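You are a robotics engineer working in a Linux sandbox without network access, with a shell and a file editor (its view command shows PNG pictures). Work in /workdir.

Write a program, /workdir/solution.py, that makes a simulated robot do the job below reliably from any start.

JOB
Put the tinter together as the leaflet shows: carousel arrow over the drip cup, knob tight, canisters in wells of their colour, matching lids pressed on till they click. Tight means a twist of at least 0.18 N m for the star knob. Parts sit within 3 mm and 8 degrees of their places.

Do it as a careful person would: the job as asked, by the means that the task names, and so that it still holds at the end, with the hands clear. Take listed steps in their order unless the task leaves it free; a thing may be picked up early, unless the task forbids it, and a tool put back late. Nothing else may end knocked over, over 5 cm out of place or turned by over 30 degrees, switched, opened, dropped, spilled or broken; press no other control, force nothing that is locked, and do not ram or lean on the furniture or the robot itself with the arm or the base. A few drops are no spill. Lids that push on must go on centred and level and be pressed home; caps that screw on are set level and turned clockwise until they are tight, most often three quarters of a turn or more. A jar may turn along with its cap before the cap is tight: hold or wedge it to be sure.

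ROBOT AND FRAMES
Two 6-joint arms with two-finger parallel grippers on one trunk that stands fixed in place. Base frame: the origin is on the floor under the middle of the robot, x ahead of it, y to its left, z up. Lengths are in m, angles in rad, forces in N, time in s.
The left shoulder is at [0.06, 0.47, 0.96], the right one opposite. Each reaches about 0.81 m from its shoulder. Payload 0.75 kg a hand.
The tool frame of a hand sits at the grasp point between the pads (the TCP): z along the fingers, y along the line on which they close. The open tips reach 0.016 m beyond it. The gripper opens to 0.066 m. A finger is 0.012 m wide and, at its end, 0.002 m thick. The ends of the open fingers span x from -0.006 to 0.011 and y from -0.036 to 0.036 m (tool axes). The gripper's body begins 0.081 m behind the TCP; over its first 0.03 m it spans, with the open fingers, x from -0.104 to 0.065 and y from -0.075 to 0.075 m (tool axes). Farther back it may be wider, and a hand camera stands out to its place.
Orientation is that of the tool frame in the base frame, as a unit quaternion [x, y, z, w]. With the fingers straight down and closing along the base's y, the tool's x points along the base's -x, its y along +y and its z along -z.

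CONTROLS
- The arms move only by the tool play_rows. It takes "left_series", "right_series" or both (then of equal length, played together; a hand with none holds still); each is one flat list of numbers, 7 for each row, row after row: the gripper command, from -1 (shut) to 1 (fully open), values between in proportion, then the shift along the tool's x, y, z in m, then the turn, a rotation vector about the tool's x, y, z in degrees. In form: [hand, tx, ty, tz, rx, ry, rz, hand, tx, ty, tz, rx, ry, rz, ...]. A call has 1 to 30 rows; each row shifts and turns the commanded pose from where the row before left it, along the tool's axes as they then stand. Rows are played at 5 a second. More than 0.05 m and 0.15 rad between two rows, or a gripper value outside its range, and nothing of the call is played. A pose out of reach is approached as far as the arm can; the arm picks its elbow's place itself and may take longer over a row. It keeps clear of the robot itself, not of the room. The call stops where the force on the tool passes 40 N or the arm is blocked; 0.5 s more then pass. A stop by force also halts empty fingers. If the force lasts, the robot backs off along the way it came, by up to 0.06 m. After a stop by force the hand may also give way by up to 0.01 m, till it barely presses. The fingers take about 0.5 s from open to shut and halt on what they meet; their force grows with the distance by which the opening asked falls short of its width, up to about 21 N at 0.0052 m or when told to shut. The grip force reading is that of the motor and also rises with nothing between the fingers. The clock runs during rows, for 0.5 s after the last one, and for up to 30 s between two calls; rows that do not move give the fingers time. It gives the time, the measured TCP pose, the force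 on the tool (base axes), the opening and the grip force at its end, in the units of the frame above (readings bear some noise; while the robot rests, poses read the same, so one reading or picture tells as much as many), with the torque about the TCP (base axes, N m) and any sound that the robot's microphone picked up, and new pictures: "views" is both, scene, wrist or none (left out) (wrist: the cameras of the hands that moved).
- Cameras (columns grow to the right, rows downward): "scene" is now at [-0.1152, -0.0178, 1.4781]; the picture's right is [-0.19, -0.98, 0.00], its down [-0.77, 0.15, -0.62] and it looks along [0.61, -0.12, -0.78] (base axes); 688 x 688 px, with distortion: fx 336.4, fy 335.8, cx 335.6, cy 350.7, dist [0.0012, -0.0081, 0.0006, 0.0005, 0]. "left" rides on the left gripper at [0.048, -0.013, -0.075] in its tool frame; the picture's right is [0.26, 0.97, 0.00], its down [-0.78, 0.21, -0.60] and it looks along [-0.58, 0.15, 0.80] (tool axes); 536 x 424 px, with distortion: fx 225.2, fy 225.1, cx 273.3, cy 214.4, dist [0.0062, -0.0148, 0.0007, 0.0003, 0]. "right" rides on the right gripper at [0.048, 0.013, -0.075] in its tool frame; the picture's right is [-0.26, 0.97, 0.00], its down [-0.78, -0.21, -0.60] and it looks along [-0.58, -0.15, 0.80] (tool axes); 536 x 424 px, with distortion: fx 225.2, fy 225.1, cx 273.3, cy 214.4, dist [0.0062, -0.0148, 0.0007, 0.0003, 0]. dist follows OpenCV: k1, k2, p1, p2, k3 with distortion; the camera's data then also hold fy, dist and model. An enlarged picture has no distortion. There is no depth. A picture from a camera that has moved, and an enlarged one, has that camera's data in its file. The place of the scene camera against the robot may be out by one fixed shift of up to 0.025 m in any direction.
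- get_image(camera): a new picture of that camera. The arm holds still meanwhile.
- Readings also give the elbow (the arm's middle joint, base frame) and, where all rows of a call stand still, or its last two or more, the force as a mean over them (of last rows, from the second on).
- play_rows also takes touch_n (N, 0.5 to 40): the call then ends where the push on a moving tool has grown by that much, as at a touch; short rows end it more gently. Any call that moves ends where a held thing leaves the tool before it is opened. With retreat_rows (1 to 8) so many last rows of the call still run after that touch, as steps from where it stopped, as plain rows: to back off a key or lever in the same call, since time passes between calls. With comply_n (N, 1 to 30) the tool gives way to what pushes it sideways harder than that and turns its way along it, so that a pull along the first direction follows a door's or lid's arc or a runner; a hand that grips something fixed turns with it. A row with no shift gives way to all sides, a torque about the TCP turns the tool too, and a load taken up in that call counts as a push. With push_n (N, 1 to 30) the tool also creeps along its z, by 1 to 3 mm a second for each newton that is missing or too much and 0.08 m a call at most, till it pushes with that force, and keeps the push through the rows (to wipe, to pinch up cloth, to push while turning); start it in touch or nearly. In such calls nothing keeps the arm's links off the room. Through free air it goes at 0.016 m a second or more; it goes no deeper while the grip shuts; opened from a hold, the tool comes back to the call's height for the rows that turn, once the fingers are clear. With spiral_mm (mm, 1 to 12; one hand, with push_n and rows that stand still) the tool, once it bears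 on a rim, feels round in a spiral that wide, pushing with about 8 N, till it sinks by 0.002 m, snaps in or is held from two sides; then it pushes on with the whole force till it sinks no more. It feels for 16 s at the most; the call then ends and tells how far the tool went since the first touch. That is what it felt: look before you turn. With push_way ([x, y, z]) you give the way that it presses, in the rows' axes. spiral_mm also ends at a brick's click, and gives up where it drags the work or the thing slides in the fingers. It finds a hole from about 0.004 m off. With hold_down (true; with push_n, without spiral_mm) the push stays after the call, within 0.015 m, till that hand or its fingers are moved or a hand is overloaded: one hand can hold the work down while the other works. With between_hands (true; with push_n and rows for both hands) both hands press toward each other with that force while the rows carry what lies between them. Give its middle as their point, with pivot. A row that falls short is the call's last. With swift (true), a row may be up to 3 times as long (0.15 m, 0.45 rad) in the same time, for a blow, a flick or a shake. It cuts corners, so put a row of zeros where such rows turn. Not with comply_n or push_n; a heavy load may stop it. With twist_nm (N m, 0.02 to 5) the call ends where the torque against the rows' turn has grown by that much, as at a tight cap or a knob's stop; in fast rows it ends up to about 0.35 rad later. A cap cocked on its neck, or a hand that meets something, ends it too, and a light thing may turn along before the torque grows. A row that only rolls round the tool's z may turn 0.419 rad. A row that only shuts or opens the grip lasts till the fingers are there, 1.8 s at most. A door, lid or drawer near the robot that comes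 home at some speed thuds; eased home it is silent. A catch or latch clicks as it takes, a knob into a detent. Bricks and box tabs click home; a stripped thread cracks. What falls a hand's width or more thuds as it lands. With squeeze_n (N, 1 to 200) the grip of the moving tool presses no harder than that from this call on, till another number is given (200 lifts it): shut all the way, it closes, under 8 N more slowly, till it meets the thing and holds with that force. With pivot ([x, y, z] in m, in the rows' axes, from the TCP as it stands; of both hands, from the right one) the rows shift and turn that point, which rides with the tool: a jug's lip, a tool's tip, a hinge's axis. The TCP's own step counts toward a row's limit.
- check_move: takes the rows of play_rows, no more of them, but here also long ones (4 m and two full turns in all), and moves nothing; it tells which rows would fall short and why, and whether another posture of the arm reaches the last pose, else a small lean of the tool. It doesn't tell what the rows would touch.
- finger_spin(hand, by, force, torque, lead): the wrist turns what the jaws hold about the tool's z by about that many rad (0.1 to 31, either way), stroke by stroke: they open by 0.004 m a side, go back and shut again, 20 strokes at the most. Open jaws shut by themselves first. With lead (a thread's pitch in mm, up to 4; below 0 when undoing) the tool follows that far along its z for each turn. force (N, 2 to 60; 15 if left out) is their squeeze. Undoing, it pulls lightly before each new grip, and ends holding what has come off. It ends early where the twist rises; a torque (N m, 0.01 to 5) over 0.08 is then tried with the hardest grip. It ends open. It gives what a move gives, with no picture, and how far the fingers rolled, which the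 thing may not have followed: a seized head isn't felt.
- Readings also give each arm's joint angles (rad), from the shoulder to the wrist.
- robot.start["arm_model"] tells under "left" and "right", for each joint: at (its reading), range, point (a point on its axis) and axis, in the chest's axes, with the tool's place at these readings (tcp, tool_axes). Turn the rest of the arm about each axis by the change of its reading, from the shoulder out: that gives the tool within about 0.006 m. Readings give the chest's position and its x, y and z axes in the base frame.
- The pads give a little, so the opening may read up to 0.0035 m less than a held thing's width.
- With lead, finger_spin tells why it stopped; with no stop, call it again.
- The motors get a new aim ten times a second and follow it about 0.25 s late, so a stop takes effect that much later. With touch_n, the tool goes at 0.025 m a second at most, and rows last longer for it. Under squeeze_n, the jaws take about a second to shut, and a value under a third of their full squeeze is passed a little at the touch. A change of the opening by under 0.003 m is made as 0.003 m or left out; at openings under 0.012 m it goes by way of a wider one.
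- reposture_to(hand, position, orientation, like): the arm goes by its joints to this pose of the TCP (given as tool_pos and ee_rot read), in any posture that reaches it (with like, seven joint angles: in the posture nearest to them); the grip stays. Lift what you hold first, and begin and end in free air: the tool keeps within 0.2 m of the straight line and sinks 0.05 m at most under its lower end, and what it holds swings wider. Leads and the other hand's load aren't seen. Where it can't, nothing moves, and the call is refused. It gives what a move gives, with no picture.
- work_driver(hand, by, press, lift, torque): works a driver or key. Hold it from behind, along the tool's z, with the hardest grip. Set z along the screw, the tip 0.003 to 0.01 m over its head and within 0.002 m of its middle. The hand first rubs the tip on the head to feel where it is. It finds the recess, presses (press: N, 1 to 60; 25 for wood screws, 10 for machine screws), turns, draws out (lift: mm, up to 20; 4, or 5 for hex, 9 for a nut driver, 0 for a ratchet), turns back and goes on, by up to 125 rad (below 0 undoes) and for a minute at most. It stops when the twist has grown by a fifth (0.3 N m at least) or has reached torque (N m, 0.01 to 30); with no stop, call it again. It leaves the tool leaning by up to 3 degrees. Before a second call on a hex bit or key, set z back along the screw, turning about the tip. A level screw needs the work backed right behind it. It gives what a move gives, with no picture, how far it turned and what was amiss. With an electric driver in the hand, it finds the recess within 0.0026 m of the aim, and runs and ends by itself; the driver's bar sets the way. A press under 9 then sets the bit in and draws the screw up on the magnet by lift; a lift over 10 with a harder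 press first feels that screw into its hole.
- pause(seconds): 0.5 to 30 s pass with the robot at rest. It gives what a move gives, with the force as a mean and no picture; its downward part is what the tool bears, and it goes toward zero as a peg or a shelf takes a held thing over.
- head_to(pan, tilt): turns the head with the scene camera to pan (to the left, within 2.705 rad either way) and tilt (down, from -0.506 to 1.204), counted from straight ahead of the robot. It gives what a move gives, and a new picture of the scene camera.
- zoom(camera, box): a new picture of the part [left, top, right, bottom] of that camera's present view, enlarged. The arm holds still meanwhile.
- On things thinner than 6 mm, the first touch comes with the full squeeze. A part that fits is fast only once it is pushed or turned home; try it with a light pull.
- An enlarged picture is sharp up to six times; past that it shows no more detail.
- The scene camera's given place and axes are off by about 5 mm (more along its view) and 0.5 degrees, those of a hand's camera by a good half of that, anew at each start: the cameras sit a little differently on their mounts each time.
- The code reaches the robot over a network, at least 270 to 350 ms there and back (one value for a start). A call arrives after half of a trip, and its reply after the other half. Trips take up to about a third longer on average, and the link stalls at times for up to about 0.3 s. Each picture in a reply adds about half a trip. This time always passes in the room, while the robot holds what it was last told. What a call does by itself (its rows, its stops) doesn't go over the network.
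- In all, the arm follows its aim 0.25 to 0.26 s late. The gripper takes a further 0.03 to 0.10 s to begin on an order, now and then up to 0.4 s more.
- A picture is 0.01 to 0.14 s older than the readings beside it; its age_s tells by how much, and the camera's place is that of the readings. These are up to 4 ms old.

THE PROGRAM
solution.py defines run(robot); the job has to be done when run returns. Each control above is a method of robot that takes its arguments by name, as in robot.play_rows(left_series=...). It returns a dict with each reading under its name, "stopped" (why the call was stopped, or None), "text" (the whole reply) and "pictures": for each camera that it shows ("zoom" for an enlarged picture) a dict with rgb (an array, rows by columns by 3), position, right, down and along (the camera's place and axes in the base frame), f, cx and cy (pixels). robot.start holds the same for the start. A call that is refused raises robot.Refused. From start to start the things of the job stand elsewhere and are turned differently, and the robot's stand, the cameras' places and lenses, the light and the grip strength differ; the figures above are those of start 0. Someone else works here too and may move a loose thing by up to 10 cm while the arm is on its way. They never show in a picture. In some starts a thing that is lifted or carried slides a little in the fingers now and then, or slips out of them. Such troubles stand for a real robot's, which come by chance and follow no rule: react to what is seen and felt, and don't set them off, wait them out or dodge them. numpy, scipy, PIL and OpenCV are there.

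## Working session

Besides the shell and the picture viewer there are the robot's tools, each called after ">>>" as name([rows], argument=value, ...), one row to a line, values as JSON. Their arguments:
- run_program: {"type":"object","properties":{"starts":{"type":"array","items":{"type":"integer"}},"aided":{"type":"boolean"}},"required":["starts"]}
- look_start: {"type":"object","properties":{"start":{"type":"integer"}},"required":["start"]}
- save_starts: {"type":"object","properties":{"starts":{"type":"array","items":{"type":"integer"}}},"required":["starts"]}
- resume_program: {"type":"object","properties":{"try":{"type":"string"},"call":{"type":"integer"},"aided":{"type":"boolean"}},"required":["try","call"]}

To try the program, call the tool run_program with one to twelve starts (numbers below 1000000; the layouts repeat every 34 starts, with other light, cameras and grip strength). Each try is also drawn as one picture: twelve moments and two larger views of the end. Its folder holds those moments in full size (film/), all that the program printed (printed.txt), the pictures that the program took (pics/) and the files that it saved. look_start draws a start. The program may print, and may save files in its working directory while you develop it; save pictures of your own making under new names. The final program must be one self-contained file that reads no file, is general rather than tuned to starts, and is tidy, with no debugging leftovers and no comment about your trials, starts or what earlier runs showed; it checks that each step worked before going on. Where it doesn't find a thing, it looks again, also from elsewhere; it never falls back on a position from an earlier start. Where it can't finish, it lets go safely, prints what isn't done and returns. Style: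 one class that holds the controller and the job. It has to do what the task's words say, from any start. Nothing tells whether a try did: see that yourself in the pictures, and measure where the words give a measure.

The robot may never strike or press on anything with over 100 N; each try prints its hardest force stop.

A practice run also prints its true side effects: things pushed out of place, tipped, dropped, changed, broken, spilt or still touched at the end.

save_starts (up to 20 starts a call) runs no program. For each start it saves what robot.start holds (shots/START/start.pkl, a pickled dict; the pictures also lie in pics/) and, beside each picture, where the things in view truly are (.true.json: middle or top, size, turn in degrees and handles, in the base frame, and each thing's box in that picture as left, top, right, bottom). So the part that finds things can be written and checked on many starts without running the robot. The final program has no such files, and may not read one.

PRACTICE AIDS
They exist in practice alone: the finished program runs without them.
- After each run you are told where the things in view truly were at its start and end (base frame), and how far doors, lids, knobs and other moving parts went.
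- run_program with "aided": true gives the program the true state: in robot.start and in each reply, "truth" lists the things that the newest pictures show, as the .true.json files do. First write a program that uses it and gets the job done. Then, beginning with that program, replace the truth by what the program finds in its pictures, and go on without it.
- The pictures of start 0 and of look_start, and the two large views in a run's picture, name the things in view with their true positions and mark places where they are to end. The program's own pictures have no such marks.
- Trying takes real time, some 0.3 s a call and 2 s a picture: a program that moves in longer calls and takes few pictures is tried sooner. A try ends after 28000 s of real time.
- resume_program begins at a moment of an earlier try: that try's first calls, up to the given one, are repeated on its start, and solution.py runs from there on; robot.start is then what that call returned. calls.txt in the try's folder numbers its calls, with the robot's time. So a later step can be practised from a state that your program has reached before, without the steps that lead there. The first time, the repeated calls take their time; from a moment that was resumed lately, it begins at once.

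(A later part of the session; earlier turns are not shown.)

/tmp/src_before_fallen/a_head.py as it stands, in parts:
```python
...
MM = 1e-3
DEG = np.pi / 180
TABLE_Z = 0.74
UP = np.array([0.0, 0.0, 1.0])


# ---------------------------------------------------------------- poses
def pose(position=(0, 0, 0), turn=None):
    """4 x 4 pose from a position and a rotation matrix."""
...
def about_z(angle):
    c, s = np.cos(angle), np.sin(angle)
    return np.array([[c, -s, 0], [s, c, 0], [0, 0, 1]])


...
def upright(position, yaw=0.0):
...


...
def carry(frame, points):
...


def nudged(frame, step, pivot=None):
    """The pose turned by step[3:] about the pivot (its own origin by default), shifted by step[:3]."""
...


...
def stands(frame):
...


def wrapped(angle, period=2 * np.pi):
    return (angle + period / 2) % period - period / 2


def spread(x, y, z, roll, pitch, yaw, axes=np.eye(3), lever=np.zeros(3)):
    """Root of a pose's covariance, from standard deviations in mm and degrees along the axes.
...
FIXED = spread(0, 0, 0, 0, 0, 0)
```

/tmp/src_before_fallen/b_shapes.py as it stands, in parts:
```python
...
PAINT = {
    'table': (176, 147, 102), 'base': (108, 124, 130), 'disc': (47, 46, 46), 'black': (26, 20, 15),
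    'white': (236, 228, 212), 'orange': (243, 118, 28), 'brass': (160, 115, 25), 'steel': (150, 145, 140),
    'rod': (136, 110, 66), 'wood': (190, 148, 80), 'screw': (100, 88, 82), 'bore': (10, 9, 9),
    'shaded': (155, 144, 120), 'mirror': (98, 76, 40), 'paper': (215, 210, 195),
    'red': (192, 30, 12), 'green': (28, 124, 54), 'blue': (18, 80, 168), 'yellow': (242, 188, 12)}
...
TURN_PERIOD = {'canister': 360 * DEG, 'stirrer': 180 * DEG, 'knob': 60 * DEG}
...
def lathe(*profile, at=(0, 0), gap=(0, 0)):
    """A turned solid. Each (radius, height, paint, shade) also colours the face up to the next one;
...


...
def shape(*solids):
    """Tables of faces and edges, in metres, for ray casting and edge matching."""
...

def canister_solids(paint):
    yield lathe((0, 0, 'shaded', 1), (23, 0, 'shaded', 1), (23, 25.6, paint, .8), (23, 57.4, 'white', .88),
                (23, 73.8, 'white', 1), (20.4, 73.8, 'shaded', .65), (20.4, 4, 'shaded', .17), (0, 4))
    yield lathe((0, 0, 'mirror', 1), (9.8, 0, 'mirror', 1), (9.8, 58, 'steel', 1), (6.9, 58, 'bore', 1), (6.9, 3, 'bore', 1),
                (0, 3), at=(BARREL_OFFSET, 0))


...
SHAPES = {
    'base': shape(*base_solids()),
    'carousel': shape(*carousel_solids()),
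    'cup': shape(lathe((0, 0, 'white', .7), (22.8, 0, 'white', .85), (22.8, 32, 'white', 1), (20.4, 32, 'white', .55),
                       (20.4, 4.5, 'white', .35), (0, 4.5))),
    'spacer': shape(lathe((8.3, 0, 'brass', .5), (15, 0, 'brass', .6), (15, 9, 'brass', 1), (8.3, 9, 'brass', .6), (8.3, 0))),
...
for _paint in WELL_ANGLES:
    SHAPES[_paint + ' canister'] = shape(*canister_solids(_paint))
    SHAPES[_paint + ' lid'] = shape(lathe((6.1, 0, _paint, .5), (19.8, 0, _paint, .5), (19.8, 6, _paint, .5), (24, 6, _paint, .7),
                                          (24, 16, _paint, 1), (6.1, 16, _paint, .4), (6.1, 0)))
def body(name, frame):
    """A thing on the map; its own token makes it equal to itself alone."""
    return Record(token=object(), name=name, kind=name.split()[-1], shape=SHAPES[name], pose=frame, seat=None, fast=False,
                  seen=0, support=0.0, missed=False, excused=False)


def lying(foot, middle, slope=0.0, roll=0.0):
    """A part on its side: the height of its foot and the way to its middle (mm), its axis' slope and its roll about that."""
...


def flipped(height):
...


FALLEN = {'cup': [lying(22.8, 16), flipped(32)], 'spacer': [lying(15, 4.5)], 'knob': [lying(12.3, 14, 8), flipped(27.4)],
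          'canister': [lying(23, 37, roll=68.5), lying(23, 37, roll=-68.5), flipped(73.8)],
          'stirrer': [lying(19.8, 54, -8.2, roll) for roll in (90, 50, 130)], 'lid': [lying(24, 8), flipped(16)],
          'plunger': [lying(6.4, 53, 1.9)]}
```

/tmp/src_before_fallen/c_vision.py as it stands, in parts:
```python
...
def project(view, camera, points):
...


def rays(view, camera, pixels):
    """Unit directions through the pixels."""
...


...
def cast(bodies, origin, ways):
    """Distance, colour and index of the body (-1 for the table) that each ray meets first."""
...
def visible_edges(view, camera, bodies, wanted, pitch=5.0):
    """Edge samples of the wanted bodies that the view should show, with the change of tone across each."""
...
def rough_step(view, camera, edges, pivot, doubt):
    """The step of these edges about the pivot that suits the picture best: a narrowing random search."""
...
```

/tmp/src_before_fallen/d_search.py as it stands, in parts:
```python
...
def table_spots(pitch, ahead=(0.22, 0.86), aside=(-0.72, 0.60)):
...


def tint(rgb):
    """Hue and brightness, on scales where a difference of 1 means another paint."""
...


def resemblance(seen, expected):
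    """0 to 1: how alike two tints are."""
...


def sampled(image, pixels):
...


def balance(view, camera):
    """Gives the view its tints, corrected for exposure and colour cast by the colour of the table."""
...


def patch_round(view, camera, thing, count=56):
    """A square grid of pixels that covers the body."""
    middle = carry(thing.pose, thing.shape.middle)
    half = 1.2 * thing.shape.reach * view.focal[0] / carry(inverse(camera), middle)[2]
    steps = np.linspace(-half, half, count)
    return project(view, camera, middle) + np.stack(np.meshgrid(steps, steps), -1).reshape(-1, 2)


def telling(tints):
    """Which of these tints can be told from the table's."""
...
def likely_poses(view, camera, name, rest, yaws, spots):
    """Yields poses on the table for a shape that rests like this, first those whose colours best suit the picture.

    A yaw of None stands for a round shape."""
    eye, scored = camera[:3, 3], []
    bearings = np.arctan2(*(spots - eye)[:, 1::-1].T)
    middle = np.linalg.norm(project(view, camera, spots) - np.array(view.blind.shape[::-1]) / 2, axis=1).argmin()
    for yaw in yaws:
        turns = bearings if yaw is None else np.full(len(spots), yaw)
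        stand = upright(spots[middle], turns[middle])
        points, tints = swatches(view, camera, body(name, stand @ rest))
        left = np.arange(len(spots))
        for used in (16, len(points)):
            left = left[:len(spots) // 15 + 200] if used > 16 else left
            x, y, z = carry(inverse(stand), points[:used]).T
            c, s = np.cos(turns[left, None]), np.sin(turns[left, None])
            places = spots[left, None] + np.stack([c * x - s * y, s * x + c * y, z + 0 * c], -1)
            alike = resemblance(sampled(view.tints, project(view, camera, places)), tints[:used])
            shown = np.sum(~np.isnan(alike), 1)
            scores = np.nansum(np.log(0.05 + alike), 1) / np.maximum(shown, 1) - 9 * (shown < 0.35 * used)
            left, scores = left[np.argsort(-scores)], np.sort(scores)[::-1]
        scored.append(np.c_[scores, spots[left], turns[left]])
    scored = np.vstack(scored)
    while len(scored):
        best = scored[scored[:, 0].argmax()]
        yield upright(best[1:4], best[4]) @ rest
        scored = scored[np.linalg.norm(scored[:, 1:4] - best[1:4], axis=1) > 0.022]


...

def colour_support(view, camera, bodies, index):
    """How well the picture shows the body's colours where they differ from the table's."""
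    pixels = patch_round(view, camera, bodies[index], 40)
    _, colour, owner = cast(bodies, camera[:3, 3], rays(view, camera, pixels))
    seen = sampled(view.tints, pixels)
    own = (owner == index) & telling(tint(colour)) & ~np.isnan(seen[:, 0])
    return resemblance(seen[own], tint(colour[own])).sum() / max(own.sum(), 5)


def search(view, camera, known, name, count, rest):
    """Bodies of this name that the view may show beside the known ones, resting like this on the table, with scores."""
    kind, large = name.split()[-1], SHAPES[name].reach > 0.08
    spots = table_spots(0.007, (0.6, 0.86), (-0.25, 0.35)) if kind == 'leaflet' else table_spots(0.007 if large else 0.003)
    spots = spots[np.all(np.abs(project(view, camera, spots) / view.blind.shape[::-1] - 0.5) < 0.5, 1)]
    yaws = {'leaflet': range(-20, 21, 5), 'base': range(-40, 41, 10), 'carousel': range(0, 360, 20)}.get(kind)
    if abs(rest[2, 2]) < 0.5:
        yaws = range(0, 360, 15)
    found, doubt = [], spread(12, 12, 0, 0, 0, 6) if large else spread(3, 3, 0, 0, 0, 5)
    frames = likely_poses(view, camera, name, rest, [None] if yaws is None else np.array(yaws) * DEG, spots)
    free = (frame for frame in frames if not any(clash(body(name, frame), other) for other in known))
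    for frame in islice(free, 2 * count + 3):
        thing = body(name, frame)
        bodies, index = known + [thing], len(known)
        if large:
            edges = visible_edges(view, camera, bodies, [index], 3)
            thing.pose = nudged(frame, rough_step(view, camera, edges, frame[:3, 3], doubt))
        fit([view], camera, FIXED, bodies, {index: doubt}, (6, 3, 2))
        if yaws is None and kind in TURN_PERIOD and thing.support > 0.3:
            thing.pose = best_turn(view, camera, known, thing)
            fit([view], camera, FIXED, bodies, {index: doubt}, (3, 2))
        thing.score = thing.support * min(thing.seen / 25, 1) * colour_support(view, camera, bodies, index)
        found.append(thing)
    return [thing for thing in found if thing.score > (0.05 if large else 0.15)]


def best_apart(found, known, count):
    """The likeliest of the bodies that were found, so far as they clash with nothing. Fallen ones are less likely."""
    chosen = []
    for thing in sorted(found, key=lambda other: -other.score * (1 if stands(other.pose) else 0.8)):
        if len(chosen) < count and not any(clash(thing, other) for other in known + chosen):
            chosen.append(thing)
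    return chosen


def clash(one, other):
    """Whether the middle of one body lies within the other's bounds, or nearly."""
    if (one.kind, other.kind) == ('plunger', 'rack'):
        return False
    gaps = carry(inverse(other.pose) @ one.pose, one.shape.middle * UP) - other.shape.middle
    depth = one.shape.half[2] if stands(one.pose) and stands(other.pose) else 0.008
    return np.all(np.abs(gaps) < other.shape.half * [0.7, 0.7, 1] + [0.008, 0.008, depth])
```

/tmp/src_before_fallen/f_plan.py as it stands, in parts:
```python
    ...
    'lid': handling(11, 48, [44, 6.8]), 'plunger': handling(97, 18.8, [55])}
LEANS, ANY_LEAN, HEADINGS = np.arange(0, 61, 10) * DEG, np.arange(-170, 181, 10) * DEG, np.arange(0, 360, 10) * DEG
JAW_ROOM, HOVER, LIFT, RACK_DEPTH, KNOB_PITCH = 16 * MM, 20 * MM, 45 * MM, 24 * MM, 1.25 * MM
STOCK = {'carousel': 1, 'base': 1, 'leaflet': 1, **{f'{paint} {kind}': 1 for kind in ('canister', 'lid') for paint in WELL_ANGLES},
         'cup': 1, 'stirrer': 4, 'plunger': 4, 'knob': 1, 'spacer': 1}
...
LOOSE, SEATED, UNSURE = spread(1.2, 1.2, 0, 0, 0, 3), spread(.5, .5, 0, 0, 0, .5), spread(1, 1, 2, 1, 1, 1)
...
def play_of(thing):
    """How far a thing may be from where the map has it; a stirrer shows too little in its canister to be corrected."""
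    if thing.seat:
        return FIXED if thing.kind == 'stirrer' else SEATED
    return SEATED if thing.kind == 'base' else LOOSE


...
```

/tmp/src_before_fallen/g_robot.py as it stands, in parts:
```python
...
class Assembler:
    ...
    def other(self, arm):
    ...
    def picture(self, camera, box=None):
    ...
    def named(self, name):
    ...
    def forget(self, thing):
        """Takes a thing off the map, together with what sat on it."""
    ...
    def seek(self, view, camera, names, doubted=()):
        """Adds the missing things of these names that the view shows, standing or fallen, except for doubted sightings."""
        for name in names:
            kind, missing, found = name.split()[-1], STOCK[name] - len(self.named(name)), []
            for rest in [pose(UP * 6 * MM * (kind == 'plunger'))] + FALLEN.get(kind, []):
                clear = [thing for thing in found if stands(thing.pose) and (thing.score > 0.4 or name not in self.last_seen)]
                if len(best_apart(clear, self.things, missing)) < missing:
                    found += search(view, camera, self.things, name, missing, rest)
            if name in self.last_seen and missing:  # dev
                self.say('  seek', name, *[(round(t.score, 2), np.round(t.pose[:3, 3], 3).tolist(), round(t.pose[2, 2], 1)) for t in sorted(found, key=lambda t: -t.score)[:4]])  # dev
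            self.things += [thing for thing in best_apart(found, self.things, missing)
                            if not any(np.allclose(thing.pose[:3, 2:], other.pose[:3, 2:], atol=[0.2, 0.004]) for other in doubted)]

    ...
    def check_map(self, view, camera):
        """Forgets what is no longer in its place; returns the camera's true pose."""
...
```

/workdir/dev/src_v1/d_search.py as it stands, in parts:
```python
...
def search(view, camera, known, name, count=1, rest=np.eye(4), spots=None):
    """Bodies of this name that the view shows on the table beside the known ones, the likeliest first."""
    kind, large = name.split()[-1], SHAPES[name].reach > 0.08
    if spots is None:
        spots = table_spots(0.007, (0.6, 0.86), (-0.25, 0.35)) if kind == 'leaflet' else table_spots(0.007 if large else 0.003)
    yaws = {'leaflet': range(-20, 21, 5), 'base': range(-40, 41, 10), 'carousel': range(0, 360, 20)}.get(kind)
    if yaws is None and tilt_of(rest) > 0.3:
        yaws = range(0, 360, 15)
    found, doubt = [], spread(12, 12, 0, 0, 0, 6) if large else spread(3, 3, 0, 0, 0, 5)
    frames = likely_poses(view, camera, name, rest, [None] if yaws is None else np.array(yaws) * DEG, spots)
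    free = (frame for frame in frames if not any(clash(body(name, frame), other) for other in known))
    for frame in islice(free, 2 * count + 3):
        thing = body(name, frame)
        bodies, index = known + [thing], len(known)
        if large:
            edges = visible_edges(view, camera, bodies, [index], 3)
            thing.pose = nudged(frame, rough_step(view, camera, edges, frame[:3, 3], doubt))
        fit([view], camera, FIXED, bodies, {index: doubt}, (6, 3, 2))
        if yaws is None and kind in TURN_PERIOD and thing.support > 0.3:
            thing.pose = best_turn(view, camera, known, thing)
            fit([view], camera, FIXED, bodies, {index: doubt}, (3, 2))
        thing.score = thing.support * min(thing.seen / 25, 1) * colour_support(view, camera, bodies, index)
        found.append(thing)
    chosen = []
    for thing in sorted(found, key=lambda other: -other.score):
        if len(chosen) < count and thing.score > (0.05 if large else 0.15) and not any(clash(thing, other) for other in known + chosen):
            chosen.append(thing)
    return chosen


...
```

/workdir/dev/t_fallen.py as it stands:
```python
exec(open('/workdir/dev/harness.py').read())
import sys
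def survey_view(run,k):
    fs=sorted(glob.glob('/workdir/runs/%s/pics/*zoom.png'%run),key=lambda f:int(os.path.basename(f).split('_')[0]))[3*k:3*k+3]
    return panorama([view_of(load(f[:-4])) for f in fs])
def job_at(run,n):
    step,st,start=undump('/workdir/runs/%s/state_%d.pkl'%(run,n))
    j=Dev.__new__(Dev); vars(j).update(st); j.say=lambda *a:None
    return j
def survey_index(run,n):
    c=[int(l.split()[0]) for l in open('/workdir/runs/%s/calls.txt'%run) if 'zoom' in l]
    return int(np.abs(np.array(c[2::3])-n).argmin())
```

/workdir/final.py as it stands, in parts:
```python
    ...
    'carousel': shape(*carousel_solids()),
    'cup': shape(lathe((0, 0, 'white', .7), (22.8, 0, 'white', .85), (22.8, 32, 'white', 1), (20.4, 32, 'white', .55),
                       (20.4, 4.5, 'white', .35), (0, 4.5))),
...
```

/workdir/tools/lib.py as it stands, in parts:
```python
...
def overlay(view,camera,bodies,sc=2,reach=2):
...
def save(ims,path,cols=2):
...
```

```bash
cd /workdir && python - <<'EOF'
def sub(p,a,b,n=1):
    s=open(p).read(); assert s.count(a)>=1,(p,a); assert n is None or s.count(a)==n,(p,a,s.count(a)); open(p,'w').write(s.replace(a,b))
p='src/b_shapes.py'
sub(p,"""def canister_solids(paint):
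    yield lathe((0, 0, 'shaded', 1), (23, 0, 'shaded', 1), (23, 25.6, paint, .8),""","""def canister_solids(paint, foot, barrel):
    yield lathe((0, 0, foot, .85), (23, 0, foot, 1), (23, 25.6, paint, .8),""")
sub(p,"lathe((0, 0, 'mirror', 1), (9.8, 0, 'mirror', 1), (9.8, 58","lathe((0, 0, barrel, 1), (9.8, 0, barrel, 1), (9.8, 58")
sub(p,"""    SHAPES[_paint + ' canister'] = shape(*canister_solids(_paint))
""","""    SHAPES[_paint + ' canister'] = shape(*canister_solids(_paint, 'shaded', 'mirror'))
    SHAPES[f'fallen {_paint} canister'] = shape(*canister_solids(_paint, 'white', 'screw'))
""")
sub(p,"""    return Record(token=object(), name=name, kind=name.split()[-1], shape=SHAPES[name], pose=frame, seat=None, fast=False,
""","""    form = SHAPES[name] if stands(frame) else SHAPES.get('fallen ' + name, SHAPES[name])
    return Record(token=object(), name=name, kind=name.split()[-1], shape=form, pose=frame, seat=None, fast=False,
""")
sub(p,"""          'canister': [lying(23, 37, roll=68.5), lying(23, 37, roll=-68.5), flipped(73.8)],
          'stirrer': [lying(19.8, 54, -8.2, roll) for roll in (90, 50, 130)], 'lid': [lying(24, 8), flipped(16)],
          'plunger': [lying(6.4, 53, 1.9)]}""","""          'canister': [lying(23, 37, roll=180), flipped(73.8)], 'lid': [lying(24, 8), flipped(16)],
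          'stirrer': [lying(19.8, 54, -8.2, 50), lying(19.4, 54, 1.5, 50)], 'plunger': [lying(6.4, 53, 1.9)]}""")
p='src/d_search.py'
sub(p,"""def patch_round(""","""def cleared(view, camera, known):
    \"\"\"The view with the known things, and all that lies beyond the table, painted over in the table's tint.\"\"\"
    bare = np.uint8(resemblance(view.tints, tint(PAINT['table'])) > 0.6)
    bare = cv2.morphologyEx(bare, cv2.MORPH_OPEN, np.ones((int(view.focal[0] / 25),) * 2, np.uint8))
    table = cv2.fillConvexPoly(0 * bare, cv2.convexHull(cv2.findNonZero(bare)), 1) if bare.any() else bare
    grid = np.mgrid[1:bare.shape[1]:3, 1:bare.shape[0]:3].T
    owner = cast(known, camera[:3, 3], rays(view, camera, grid.reshape(-1, 2)))[2].reshape(grid.shape[:2])
    free = cv2.resize(np.uint8(owner < 0), bare.shape[::-1], interpolation=cv2.INTER_NEAREST) & table | view.blind
    return Record(**{**vars(view), 'tints': np.where(free[..., None], view.tints, tint(PAINT['table']))})


def patch_round(""")
sub(p,"""        scored = scored[np.linalg.norm(scored[:, 1:4] - best[1:4], axis=1) > 0.022]
""","""        turned = (np.abs(wrapped(scored[:, 4] - best[4])) > 35 * DEG) & lies(rest)
        scored = scored[turned | (np.linalg.norm(scored[:, 1:4] - best[1:4], axis=1) > 0.022)]
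""")
sub(p,"""def colour_support(""","""def best_roll(view, camera, thing):
    \"\"\"The pose of a lying body, rolled about its own axis to where its colours best suit the picture.\"\"\"
    pixels = patch_round(view, camera, thing)
    seen, ways = sampled(view.tints, pixels), rays(view, camera, pixels)
    frames = [thing.pose @ upright([0, 0, 0], turn) for turn in np.arange(0, 360, 6) * DEG]
    return max((frame for frame in frames if frame[2, 0] > -0.42), key=lambda frame: np.nansum(
        np.log(0.05 + resemblance(seen, tint(cast([body(thing.name, frame)], camera[:3, 3], ways)[1])))))


def tumbled(thing):
    \"\"\"How far a lying part may be from where it was taken to be; it may be propped on something.\"\"\"
    axis = thing.pose[:3, 2]
    return spread(2.5, 2.5, 1, 2, 2, 4, about_z(np.arctan2(axis[1], axis[0])), -thing.shape.middle[2] * axis)


def colour_support(""")
sub(p,"""def search(view, camera, known, name, count, rest):
    \"\"\"Bodies of this name that the view may show beside the known ones, resting like this on the table, with scores.\"\"\"
    kind, large = name.split()[-1], SHAPES[name].reach > 0.08
    spots = table_spots(0.007, (0.6, 0.86), (-0.25, 0.35)) if kind == 'leaflet' else table_spots(0.007 if large else 0.003)
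    spots = spots[np.all(np.abs(project(view, camera, spots) / view.blind.shape[::-1] - 0.5) < 0.5, 1)]
    yaws = {'leaflet': range(-20, 21, 5), 'base': range(-40, 41, 10), 'carousel': range(0, 360, 20)}.get(kind)
    if abs(rest[2, 2]) < 0.5:
        yaws = range(0, 360, 15)
""","""def in_view(view, camera, spots):
    return spots[np.all(np.abs(project(view, camera, spots) / view.blind.shape[::-1] - 0.5) < 0.5, 1)]


def score(view, camera, bodies, index):
    thing = bodies[index]
    return thing.support * min(thing.seen / 25, 1) * colour_support(view, camera, bodies, index)


def search_fallen(view, camera, known, name, count):
    \"\"\"Fallen bodies of this name that the view may show beside the known ones, with scores.\"\"\"
    kind, found = name.split()[-1], []
    view, spots = cleared(view, camera, known), in_view(view, camera, table_spots(0.004))
    for rest in FALLEN.get(kind, []):
        for frame in islice(likely_poses(view, camera, name, rest, HEADINGS[::2] if lies(rest) else [None], spots), 3 * count + 5):
            thing = body(name, frame)
            bodies, index, doubt = known + [thing], len(known), tumbled(thing) if lies(rest) else spread(3, 3, 0, 0, 0, 5)
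            edges = visible_edges(view, camera, bodies, [index], 3)
            thing.pose = nudged(frame, rough_step(view, camera, edges, frame[:3, 3], 1.5 * doubt))
            fit([view], camera, FIXED, bodies, {index: doubt}, (4, 2))
            if kind in TURN_PERIOD and thing.support > 0.25:
                thing.pose = best_roll(view, camera, thing)
                fit([view], camera, FIXED, bodies, {index: doubt}, (3, 2))
            thing.score = 0.8 * score(view, camera, bodies, index)
            found.append(thing)
    return [thing for thing in found if thing.score > 0.1]


def search(view, camera, known, name, count):
    \"\"\"Standing bodies of this name that the view may show beside the known ones, with scores.\"\"\"
    kind, large = name.split()[-1], SHAPES[name].reach > 0.08
    spots = table_spots(0.007, (0.6, 0.86), (-0.25, 0.35)) if kind == 'leaflet' else table_spots(0.007 if large else 0.003)
    spots, rest = in_view(view, camera, spots), pose(UP * 6 * MM * (kind == 'plunger'))
    yaws = {'leaflet': range(-20, 21, 5), 'base': range(-40, 41, 10), 'carousel': range(0, 360, 20)}.get(kind)
""")
sub(p,"thing.score = thing.support * min(thing.seen / 25, 1) * colour_support(view, camera, bodies, index)","thing.score = score(view, camera, bodies, index)")
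sub(p,""" so far as they clash with nothing. Fallen ones are less likely.""",""" so far as they clash with nothing.""")
sub(p,"key=lambda other: -other.score * (1 if stands(other.pose) else 0.8))","key=lambda other: -other.score)")
sub(p,"""    if (one.kind, other.kind) == ('plunger', 'rack'):
        return False
""","""    if (one.kind, other.kind) == ('plunger', 'rack') or lies(one.pose) and stands(other.pose) and one.name != other.name:
        return False
""")
sub('src/a_head.py',"""def wrapped(""","""def lies(frame):
    return abs(frame[2, 2]) < 0.5


def wrapped(""")
sub('src/a_head.py',"""UP = np.array([0.0, 0.0, 1.0])
""","""UP = np.array([0.0, 0.0, 1.0])
HEADINGS = np.arange(0, 360, 10) * DEG
""")
sub('src/f_plan.py',"LEANS, ANY_LEAN, HEADINGS = np.arange(0, 61, 10) * DEG, np.arange(-170, 181, 10) * DEG, np.arange(0, 360, 10) * DEG","LEANS, ANY_LEAN = np.arange(0, 61, 10) * DEG, np.arange(-170, 181, 10) * DEG")
sub('src/f_plan.py',"""    return SEATED if thing.kind == 'base' else LOOSE""","""    if lies(thing.pose):
        return tumbled(thing) / 2
    return SEATED if thing.kind == 'base' else LOOSE""")
p='src/g_robot.py'
sub(p,"""            kind, missing, found = name.split()[-1], STOCK[name] - len(self.named(name)), []
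            for rest in [pose(UP * 6 * MM * (kind == 'plunger'))] + FALLEN.get(kind, []):
                clear = [thing for thing in found if stands(thing.pose) and (thing.score > 0.4 or name not in self.last_seen)]
                if len(best_apart(clear, self.things, missing)) < missing:
                    found += search(view, camera, self.things, name, missing, rest)
""","""            missing = STOCK[name] - len(self.named(name))
            found = search(view, camera, self.things, name, missing) if missing else []
            sure = best_apart([thing for thing in found if thing.score > 0.4 or name not in self.last_seen], self.things, missing)
            if len(sure) < missing:
                found += search_fallen(view, camera, self.things + sure, name, missing - len(sure))
""")
EOF
cat > /tmp/t3.py <<'EOF'
exec(open('/workdir/dev/t_fallen.py').read())
cases=[('031_start118',736,776,'green canister'),('031_start118',265,303,'knob'),('031_start117',317,356,'green canister'),('031_start117',317,356,'cup'),
 ('032_start0',115,115,None),('032_start0',133,133,None),('032_start0',173,173,None),('032_start0',193,193,None),('032_start2',111,111,None),('032_start2',129,129,None),('032_start2',147,147,None),('032_start2',178,178,None)]
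ims=[]
import sys
for run,state,n,name in [cases[int(k)] for k in sys.argv[1:]] or cases:
    j=job_at(run,state); view=survey_view(run,survey_index(run,n)); cam=j.scene_error@view.given; balance(view,cam)
    for t in j.things: t.shape=SHAPES[t.name]
    cam=j.check_map(view,cam)
    for t in list(j.things):
        if t.name==name or not stands(t.pose): j.forget(t)
    old=list(j.things); j.say=lambda *a:print('   ',*map(str,a)); t0=time.time()
    j.seek(view,cam,STOCK); print(run,n,time.time()-t0)
    new=[t for t in j.things if t not in old and not stands(t.pose)]
    c=project(view,cam,np.mean([carry(t.pose,t.shape.middle) for t in new],0)) if new else np.array([1000,350])
    im=np.pad(overlay(view,cam,j.things,2),((230,230),(230,230),(0,0))); x,y=(c*2).astype(int)+230
    ims.append(im[y-200:y+200,x-230:x+230])
save(ims,'/tmp/m.jpg',4)
EOF
python /tmp/t3.py | sed 's/np.float64//g'
```

```text
      seek green canister
      seek green lid ((0.53), [0.54, -0.502, 0.74], (1.0))
      seek red lid ((0.57), [0.566, -0.338, 0.74], (1.0))
031_start118 776 5.3942811489105225
      seek knob ((0.15), [0.662, 0.432, 0.752], (0.2)) ((0.11), [0.664, 0.41, 0.752], (0.2)) ((0.1), [0.648, 0.403, 0.754], (0.2))
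031_start118 303 4.71777868270874
      seek green canister
031_start117 356 4.698036432266235
      seek green canister
      seek cup ((0.33), [0.367, 0.216, 0.763], (-0.1)) ((0.22), [0.387, 0.225, 0.772], (-1.0)) ((0.21), [0.379, 0.204, 0.764], (-0.0)) ((0.19), [0.372, 0.235, 0.765], (-0.1))
031_start117 356 8.524260997772217
      seek stirrer ((0.39), [0.597, -0.282, 0.758], (-0.1)) ((0.34), [0.588, -0.279, 0.766], (-0.1)) ((0.34), [0.593, -0.279, 0.764], (-0.2)) ((0.3), [0.593, -0.281, 0.759], (0.0))
032_start0 115 7.5156824588775635
      seek stirrer ((0.3), [0.699, -0.257, 0.761], (-0.2)) ((0.3), [0.579, -0.324, 0.765], (-0.2)) ((0.28), [0.585, -0.327, 0.758], (-0.1)) ((0.27), [0.577, -0.324, 0.765], (-0.1))
032_start0 133 8.317800998687744
      seek stirrer ((0.38), [0.589, -0.288, 0.761], (-0.2)) ((0.37), [0.596, -0.291, 0.751], (-0.1)) ((0.33), [0.584, -0.287, 0.762], (0.0)) ((0.33), [0.563, -0.51, 0.762], (-0.2))
032_start0 173 8.911792516708374
      seek green canister
      seek stirrer ((0.39), [0.595, -0.29, 0.753], (-0.1)) ((0.38), [0.588, -0.287, 0.762], (-0.2)) ((0.33), [0.584, -0.287, 0.763], (-0.0)) ((0.33), [0.563, -0.51, 0.762], (-0.2))
032_start0 193 12.923408031463623
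      seek stirrer ((0.32), [0.676, -0.203, 0.756], (-0.1)) ((0.28), [0.675, -0.201, 0.756], (0.0)) ((0.26), [0.656, -0.103, 0.763], (-0.2)) ((0.25), [0.656, -0.097, 0.762], (-0.0))
032_start2 111 7.101536273956299
      seek stirrer ((0.34), [0.677, -0.203, 0.756], (-0.1)) ((0.26), [0.656, -0.098, 0.762], (-0.0)) ((0.25), [0.676, -0.201, 0.756], (0.0)) ((0.25), [0.658, -0.102, 0.761], (-0.2))
032_start2 129 7.654154539108276
      seek stirrer ((0.32), [0.677, -0.203, 0.756], (-0.1)) ((0.27), [0.658, -0.097, 0.76], (0.0)) ((0.24), [0.658, -0.102, 0.761], (-0.2)) ((0.23), [0.639, -0.481, 0.76], (-0.1))
032_start2 147 8.245004653930664
      seek green canister
      seek stirrer ((0.32), [0.676, -0.203, 0.756], (-0.1)) ((0.26), [0.658, -0.097, 0.761], (0.0)) ((0.25), [0.658, -0.102, 0.761], (-0.2)) ((0.24), [0.639, -0.482, 0.759], (-0.1))
032_start2 178 12.491006851196289
```

View /tmp/m.jpg

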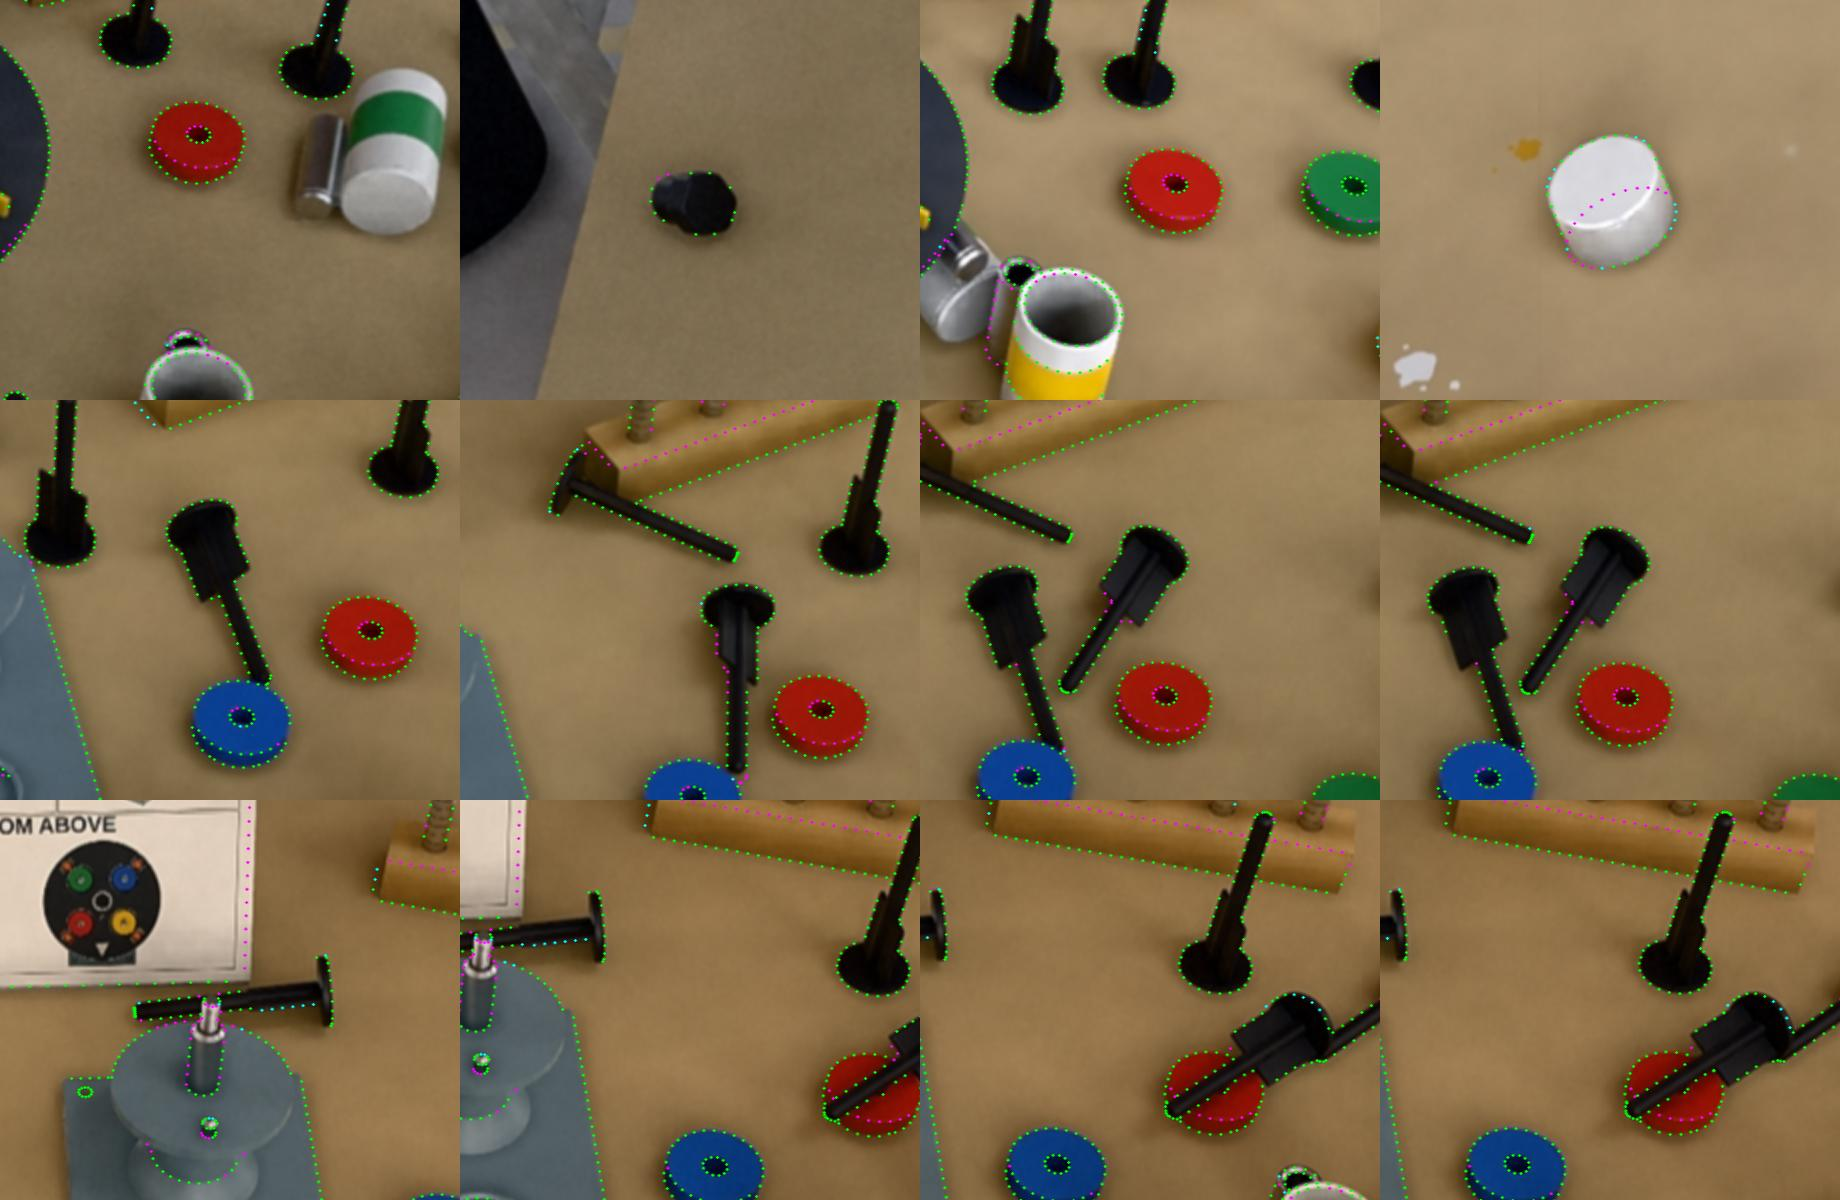

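```bash
cd /workdir && cat > /tmp/t4.py <<'EOF'
exec(open('/workdir/dev/t_fallen.py').read())
ims=[]
for run,state,n,name in (('031_start118',736,776,'green canister'),('032_start0',193,193,'green canister'),('032_start2',178,178,'green canister')):
    j=job_at(run,state); view=survey_view(run,survey_index(run,n)); cam=j.scene_error@view.given; balance(view,cam)
    cam=j.check_map(view,cam); j.things=[t for t in j.things if t.name!=name]
    j.seek(view,cam,[k for k in STOCK if k!=name])
    v=cleared(view,cam,j.things); spots=in_view(v,cam,table_spots(.004))
    ims.append(cv2.resize(np.nan_to_num(v.tints[...,:3]*np.exp(v.tints[...,3:]*.75)*.1).clip(0,255).astype(np.uint8),None,fx=.6,fy=.6))
    rest=FALLEN['canister'][0]
    for f in islice(likely_poses(v,cam,name,rest,HEADINGS[::2],spots),8):
        b=body(name,f); bodies=j.things+[b]; i=len(j.things); d=tumbled(b)
        b.pose=nudged(f,rough_step(v,cam,visible_edges(v,cam,bodies,[i],3),f[:3,3],1.5*d)); fit([v],cam,FIXED,bodies,{i:d},(4,2))
        print(name,carry(f,[0,0,.037]),np.arctan2(f[1,2],f[0,2])/DEG,'->',b.pose[:3,3],b.seen,round(b.support,2),round(colour_support(v,cam,bodies,i),2))
save(ims,'/tmp/m.jpg',2)
EOF
python /tmp/t4.py
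```

```text
green canister [ 0.268 -0.636  0.763] -40.000000000000014 -> [ 0.2345 -0.6234  0.7652] 60 0.08 0.32
green canister [ 0.408 -0.712  0.763] -40.000000000000014 -> [ 0.3716 -0.6972  0.7652] 46 0.09 0.32
green canister [ 0.304 -0.656  0.763] -40.000000000000014 -> [ 0.2659 -0.641   0.764 ] 56 0.09 0.32
green canister [ 0.38  -0.696  0.763] -40.000000000000014 -> [ 0.3433 -0.6791  0.7665] 51 0.08 0.33
green canister [ 0.328 -0.668  0.763] -40.000000000000014 -> [ 0.2936 -0.6543  0.7647] 56 0.09 0.33
green canister [ 0.356 -0.684  0.763] -40.000000000000014 -> [ 0.3224 -0.6704  0.7639] 56 0.09 0.33
green canister [ 0.224 -0.612  0.763] -40.000000000000014 -> [ 0.1876 -0.5999  0.7623] 59 0.15 0.28
green canister [ 0.248 -0.624  0.763] -40.000000000000014 -> [ 0.2122 -0.6115  0.7649] 60 0.08 0.32
green canister [ 0.396 -0.712  0.763] -40.000000000000014 -> [ 0.3636 -0.6899  0.7613] 44 0.09 0.38
green canister [ 0.32  -0.664  0.763] -40.000000000000014 -> [ 0.2849 -0.6495  0.765 ] 54 0.09 0.34
green canister [0.392 0.568 0.763] 40.0 -> [0.3552 0.5506 0.7682] 41 0.05 0.27
green canister [0.288 0.536 0.763] 40.0 -> [0.2507 0.5203 0.7662] 43 0.0 0.25
green canister [0.34  0.552 0.763] 40.0 -> [0.3179 0.5398 0.7669] 43 0.0 0.26
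green canister [0.456 0.588 0.763] 40.0 -> [0.4216 0.571  0.7651] 34 0.0 0.28
green canister [0.488 0.596 0.763] 40.0 -> [0.4548 0.582  0.7633] 33 0.0 0.28
green canister [ 0.244 -0.616  0.763] -40.000000000000014 -> [ 0.2082 -0.6028  0.7654] 56 0.09 0.31
green canister [ 0.268 -0.636  0.763] -80.00000000000003 -> [ 0.2559 -0.6108  0.7683] 24 0.08 0.47
green canister [ 0.3   -0.652  0.763] -80.00000000000003 -> [ 0.2848 -0.6274  0.7691] 25 0.08 0.48
green canister [ 0.424 -0.712  0.763] -80.00000000000003 -> [ 0.4063 -0.6884  0.7691] 21 0.05 0.48
green canister [0.28  0.54  0.763] 40.0 -> [0.2443 0.5287 0.7654] 52 0.06 0.24
green canister [0.412 0.592 0.763] 40.0 -> [0.3682 0.5793 0.762 ] 45 0.07 0.24
green canister [0.372 0.576 0.763] 40.0 -> [0.3354 0.5663 0.765 ] 45 0.0 0.24
green canister [0.248 0.528 0.763] 40.0 -> [0.2095 0.5173 0.762 ] 54 0.07 0.24
green canister [0.32  0.556 0.763] 40.0 -> [0.2835 0.548  0.7646] 46 0.0 0.24
```

View /tmp/m.jpg

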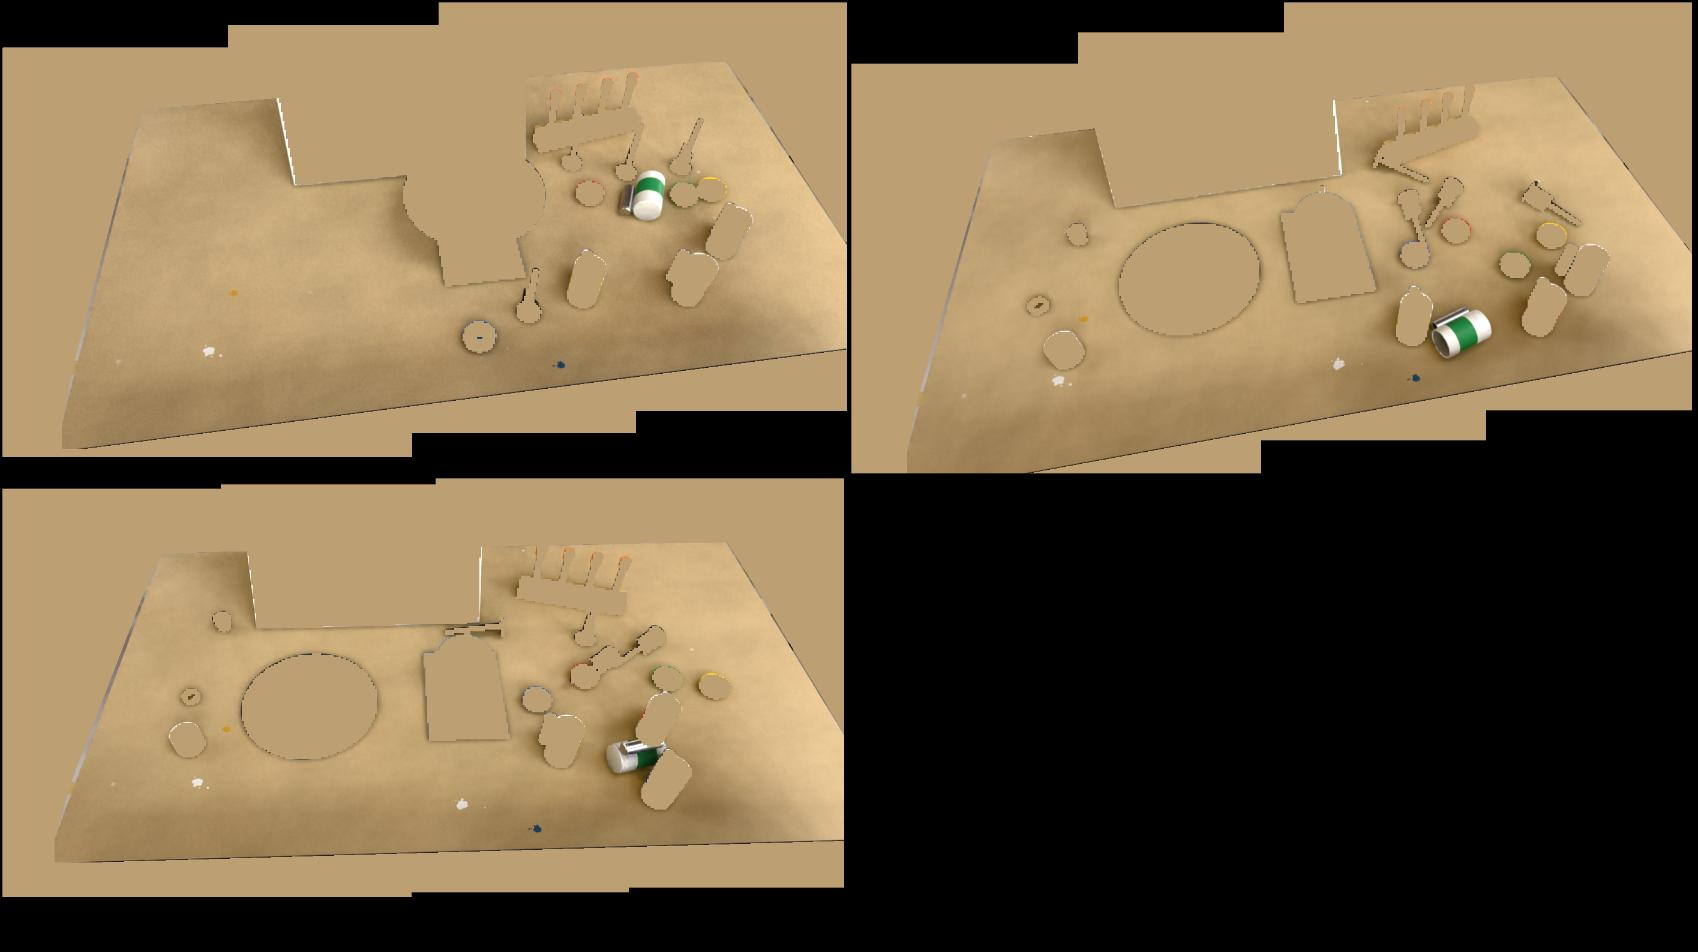

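```bash
cd /workdir && cat > tools/ed.py <<'EOF'
def sub(p,a,b,n=1):
    p=p if '/' in p else '/workdir/src/'+[f for f in __import__('os').listdir('/workdir/src') if f.startswith(p)][0]
    s=open(p).read(); assert s.count(a)>=1,(p,a); assert n is None or s.count(a)==n,(p,a,s.count(a)); open(p,'w').write(s.replace(a,b))
EOF
python - <<'EOF'
exec(open('/workdir/tools/ed.py').read())
sub('d_',"interpolation=cv2.INTER_NEAREST) & table | view.blind","interpolation=cv2.INTER_NEAREST) & table & ~view.blind")
sub('d_',"""    view, spots = cleared(view, camera, known), in_view(view, camera, table_spots(0.004))
""","""    view, spots = cleared(view, camera, known), in_view(view, camera, table_spots(0.003))
    strange = cv2.blur(np.float32(telling(view.tints)), (int(view.focal[0] / 50),) * 2)
    spots = spots[sampled(strange, project(view, camera, spots + 0.018 * UP)) > 0.2]
""")
sub('d_',"for rest in FALLEN.get(kind, []):\n        for frame","for rest in FALLEN.get(kind, []) if len(spots) else []:\n        for frame")
sub('d_',"return spread(2.5, 2.5, 1, 2, 2, 4, about_z(np.arctan2(axis[1], axis[0])), -thing.shape.middle[2] * axis)","return spread(2.5, 3, 0.2, 2, 1.5, 4, about_z(np.arctan2(axis[1], axis[0])))")
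sub('b_',"'cup': shape(lathe((0, 0, 'white', .7)","'cup': shape(lathe((0, 0, 'white', 1)")
EOF
python /tmp/t3.py | sed 's/np.float64//g'
```

```text
      seek green canister ((0.34), [0.5, -0.417, 0.763], (0.0))
      seek green lid ((0.53), [0.54, -0.502, 0.74], (1.0))
      seek red lid ((0.57), [0.566, -0.338, 0.74], (1.0))
031_start118 776 2.5837676525115967
      seek knob ((0.13), [0.664, 0.409, 0.752], (0.2)) ((0.12), [0.663, 0.432, 0.752], (0.1)) ((0.11), [0.652, 0.432, 0.752], (0.1)) ((0.1), [0.645, 0.427, 0.752], (0.2))
031_start118 303 1.6623942852020264
      seek green canister ((0.17), [0.519, -0.203, 0.763], (-0.0)) ((0.1), [0.448, -0.23, 0.763], (0.0))
031_start117 356 1.9692554473876953
      seek green canister ((0.17), [0.519, -0.203, 0.763], (-0.0)) ((0.1), [0.448, -0.23, 0.763], (0.0))
      seek cup ((0.55), [0.386, 0.224, 0.772], (-1.0)) ((0.55), [0.386, 0.224, 0.772], (-1.0)) ((0.55), [0.386, 0.224, 0.772], (-1.0)) ((0.54), [0.386, 0.224, 0.772], (-1.0))
031_start117 356 2.8690593242645264
      seek stirrer ((0.38), [0.595, -0.281, 0.76], (-0.1)) ((0.38), [0.595, -0.281, 0.76], (-0.1)) ((0.31), [0.592, -0.281, 0.759], (0.0)) ((0.3), [0.593, -0.281, 0.76], (-0.0))
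032_start0 115 1.9534993171691895
      seek stirrer ((0.31), [0.701, -0.257, 0.76], (-0.2)) ((0.31), [0.584, -0.327, 0.76], (-0.2)) ((0.29), [0.583, -0.327, 0.76], (-0.1)) ((0.25), [0.699, -0.26, 0.759], (-0.0))
032_start0 133 2.1476669311523438
      seek stirrer ((0.39), [0.59, -0.288, 0.76], (-0.2)) ((0.39), [0.589, -0.288, 0.76], (-0.2)) ((0.32), [0.701, -0.257, 0.76], (-0.2)) ((0.32), [0.565, -0.511, 0.76], (-0.2))
032_start0 173 3.2467212677001953
      seek green canister ((0.4), [0.302, -0.323, 0.763], (0.0)) ((0.19), [0.28, -0.252, 0.763], (0.0)) ((0.11), [0.317, -0.324, 0.763], (-0.1))
      seek stirrer ((0.39), [0.589, -0.288, 0.76], (-0.2)) ((0.33), [0.564, -0.511, 0.76], (-0.2)) ((0.31), [0.701, -0.257, 0.76], (-0.2)) ((0.31), [0.586, -0.288, 0.759], (0.0))
032_start0 193 4.90880012512207
      seek stirrer ((0.37), [0.672, -0.203, 0.76], (-0.2)) ((0.3), [0.658, -0.089, 0.759], (0.1)) ((0.3), [0.659, -0.096, 0.759], (0.0)) ((0.26), [0.659, -0.104, 0.76], (-0.2))
032_start2 111 1.9755144119262695
      seek stirrer ((0.32), [0.672, -0.203, 0.76], (-0.2)) ((0.25), [0.66, -0.098, 0.759], (-0.0)) ((0.24), [0.659, -0.103, 0.76], (-0.2)) ((0.23), [0.589, -0.383, 0.759], (0.1))
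032_start2 129 2.508809804916382
      seek stirrer ((0.33), [0.672, -0.203, 0.76], (-0.2)) ((0.29), [0.658, -0.09, 0.759], (0.0)) ((0.25), [0.672, -0.2, 0.759], (0.0)) ((0.25), [0.66, -0.104, 0.76], (-0.2))
032_start2 147 3.233255386352539
      seek green canister
      seek stirrer ((0.31), [0.672, -0.203, 0.76], (-0.2)) ((0.3), [0.658, -0.09, 0.76], (0.0)) ((0.26), [0.659, -0.103, 0.76], (-0.2)) ((0.26), [0.66, -0.099, 0.759], (-0.0))
032_start2 178 5.062368631362915
```

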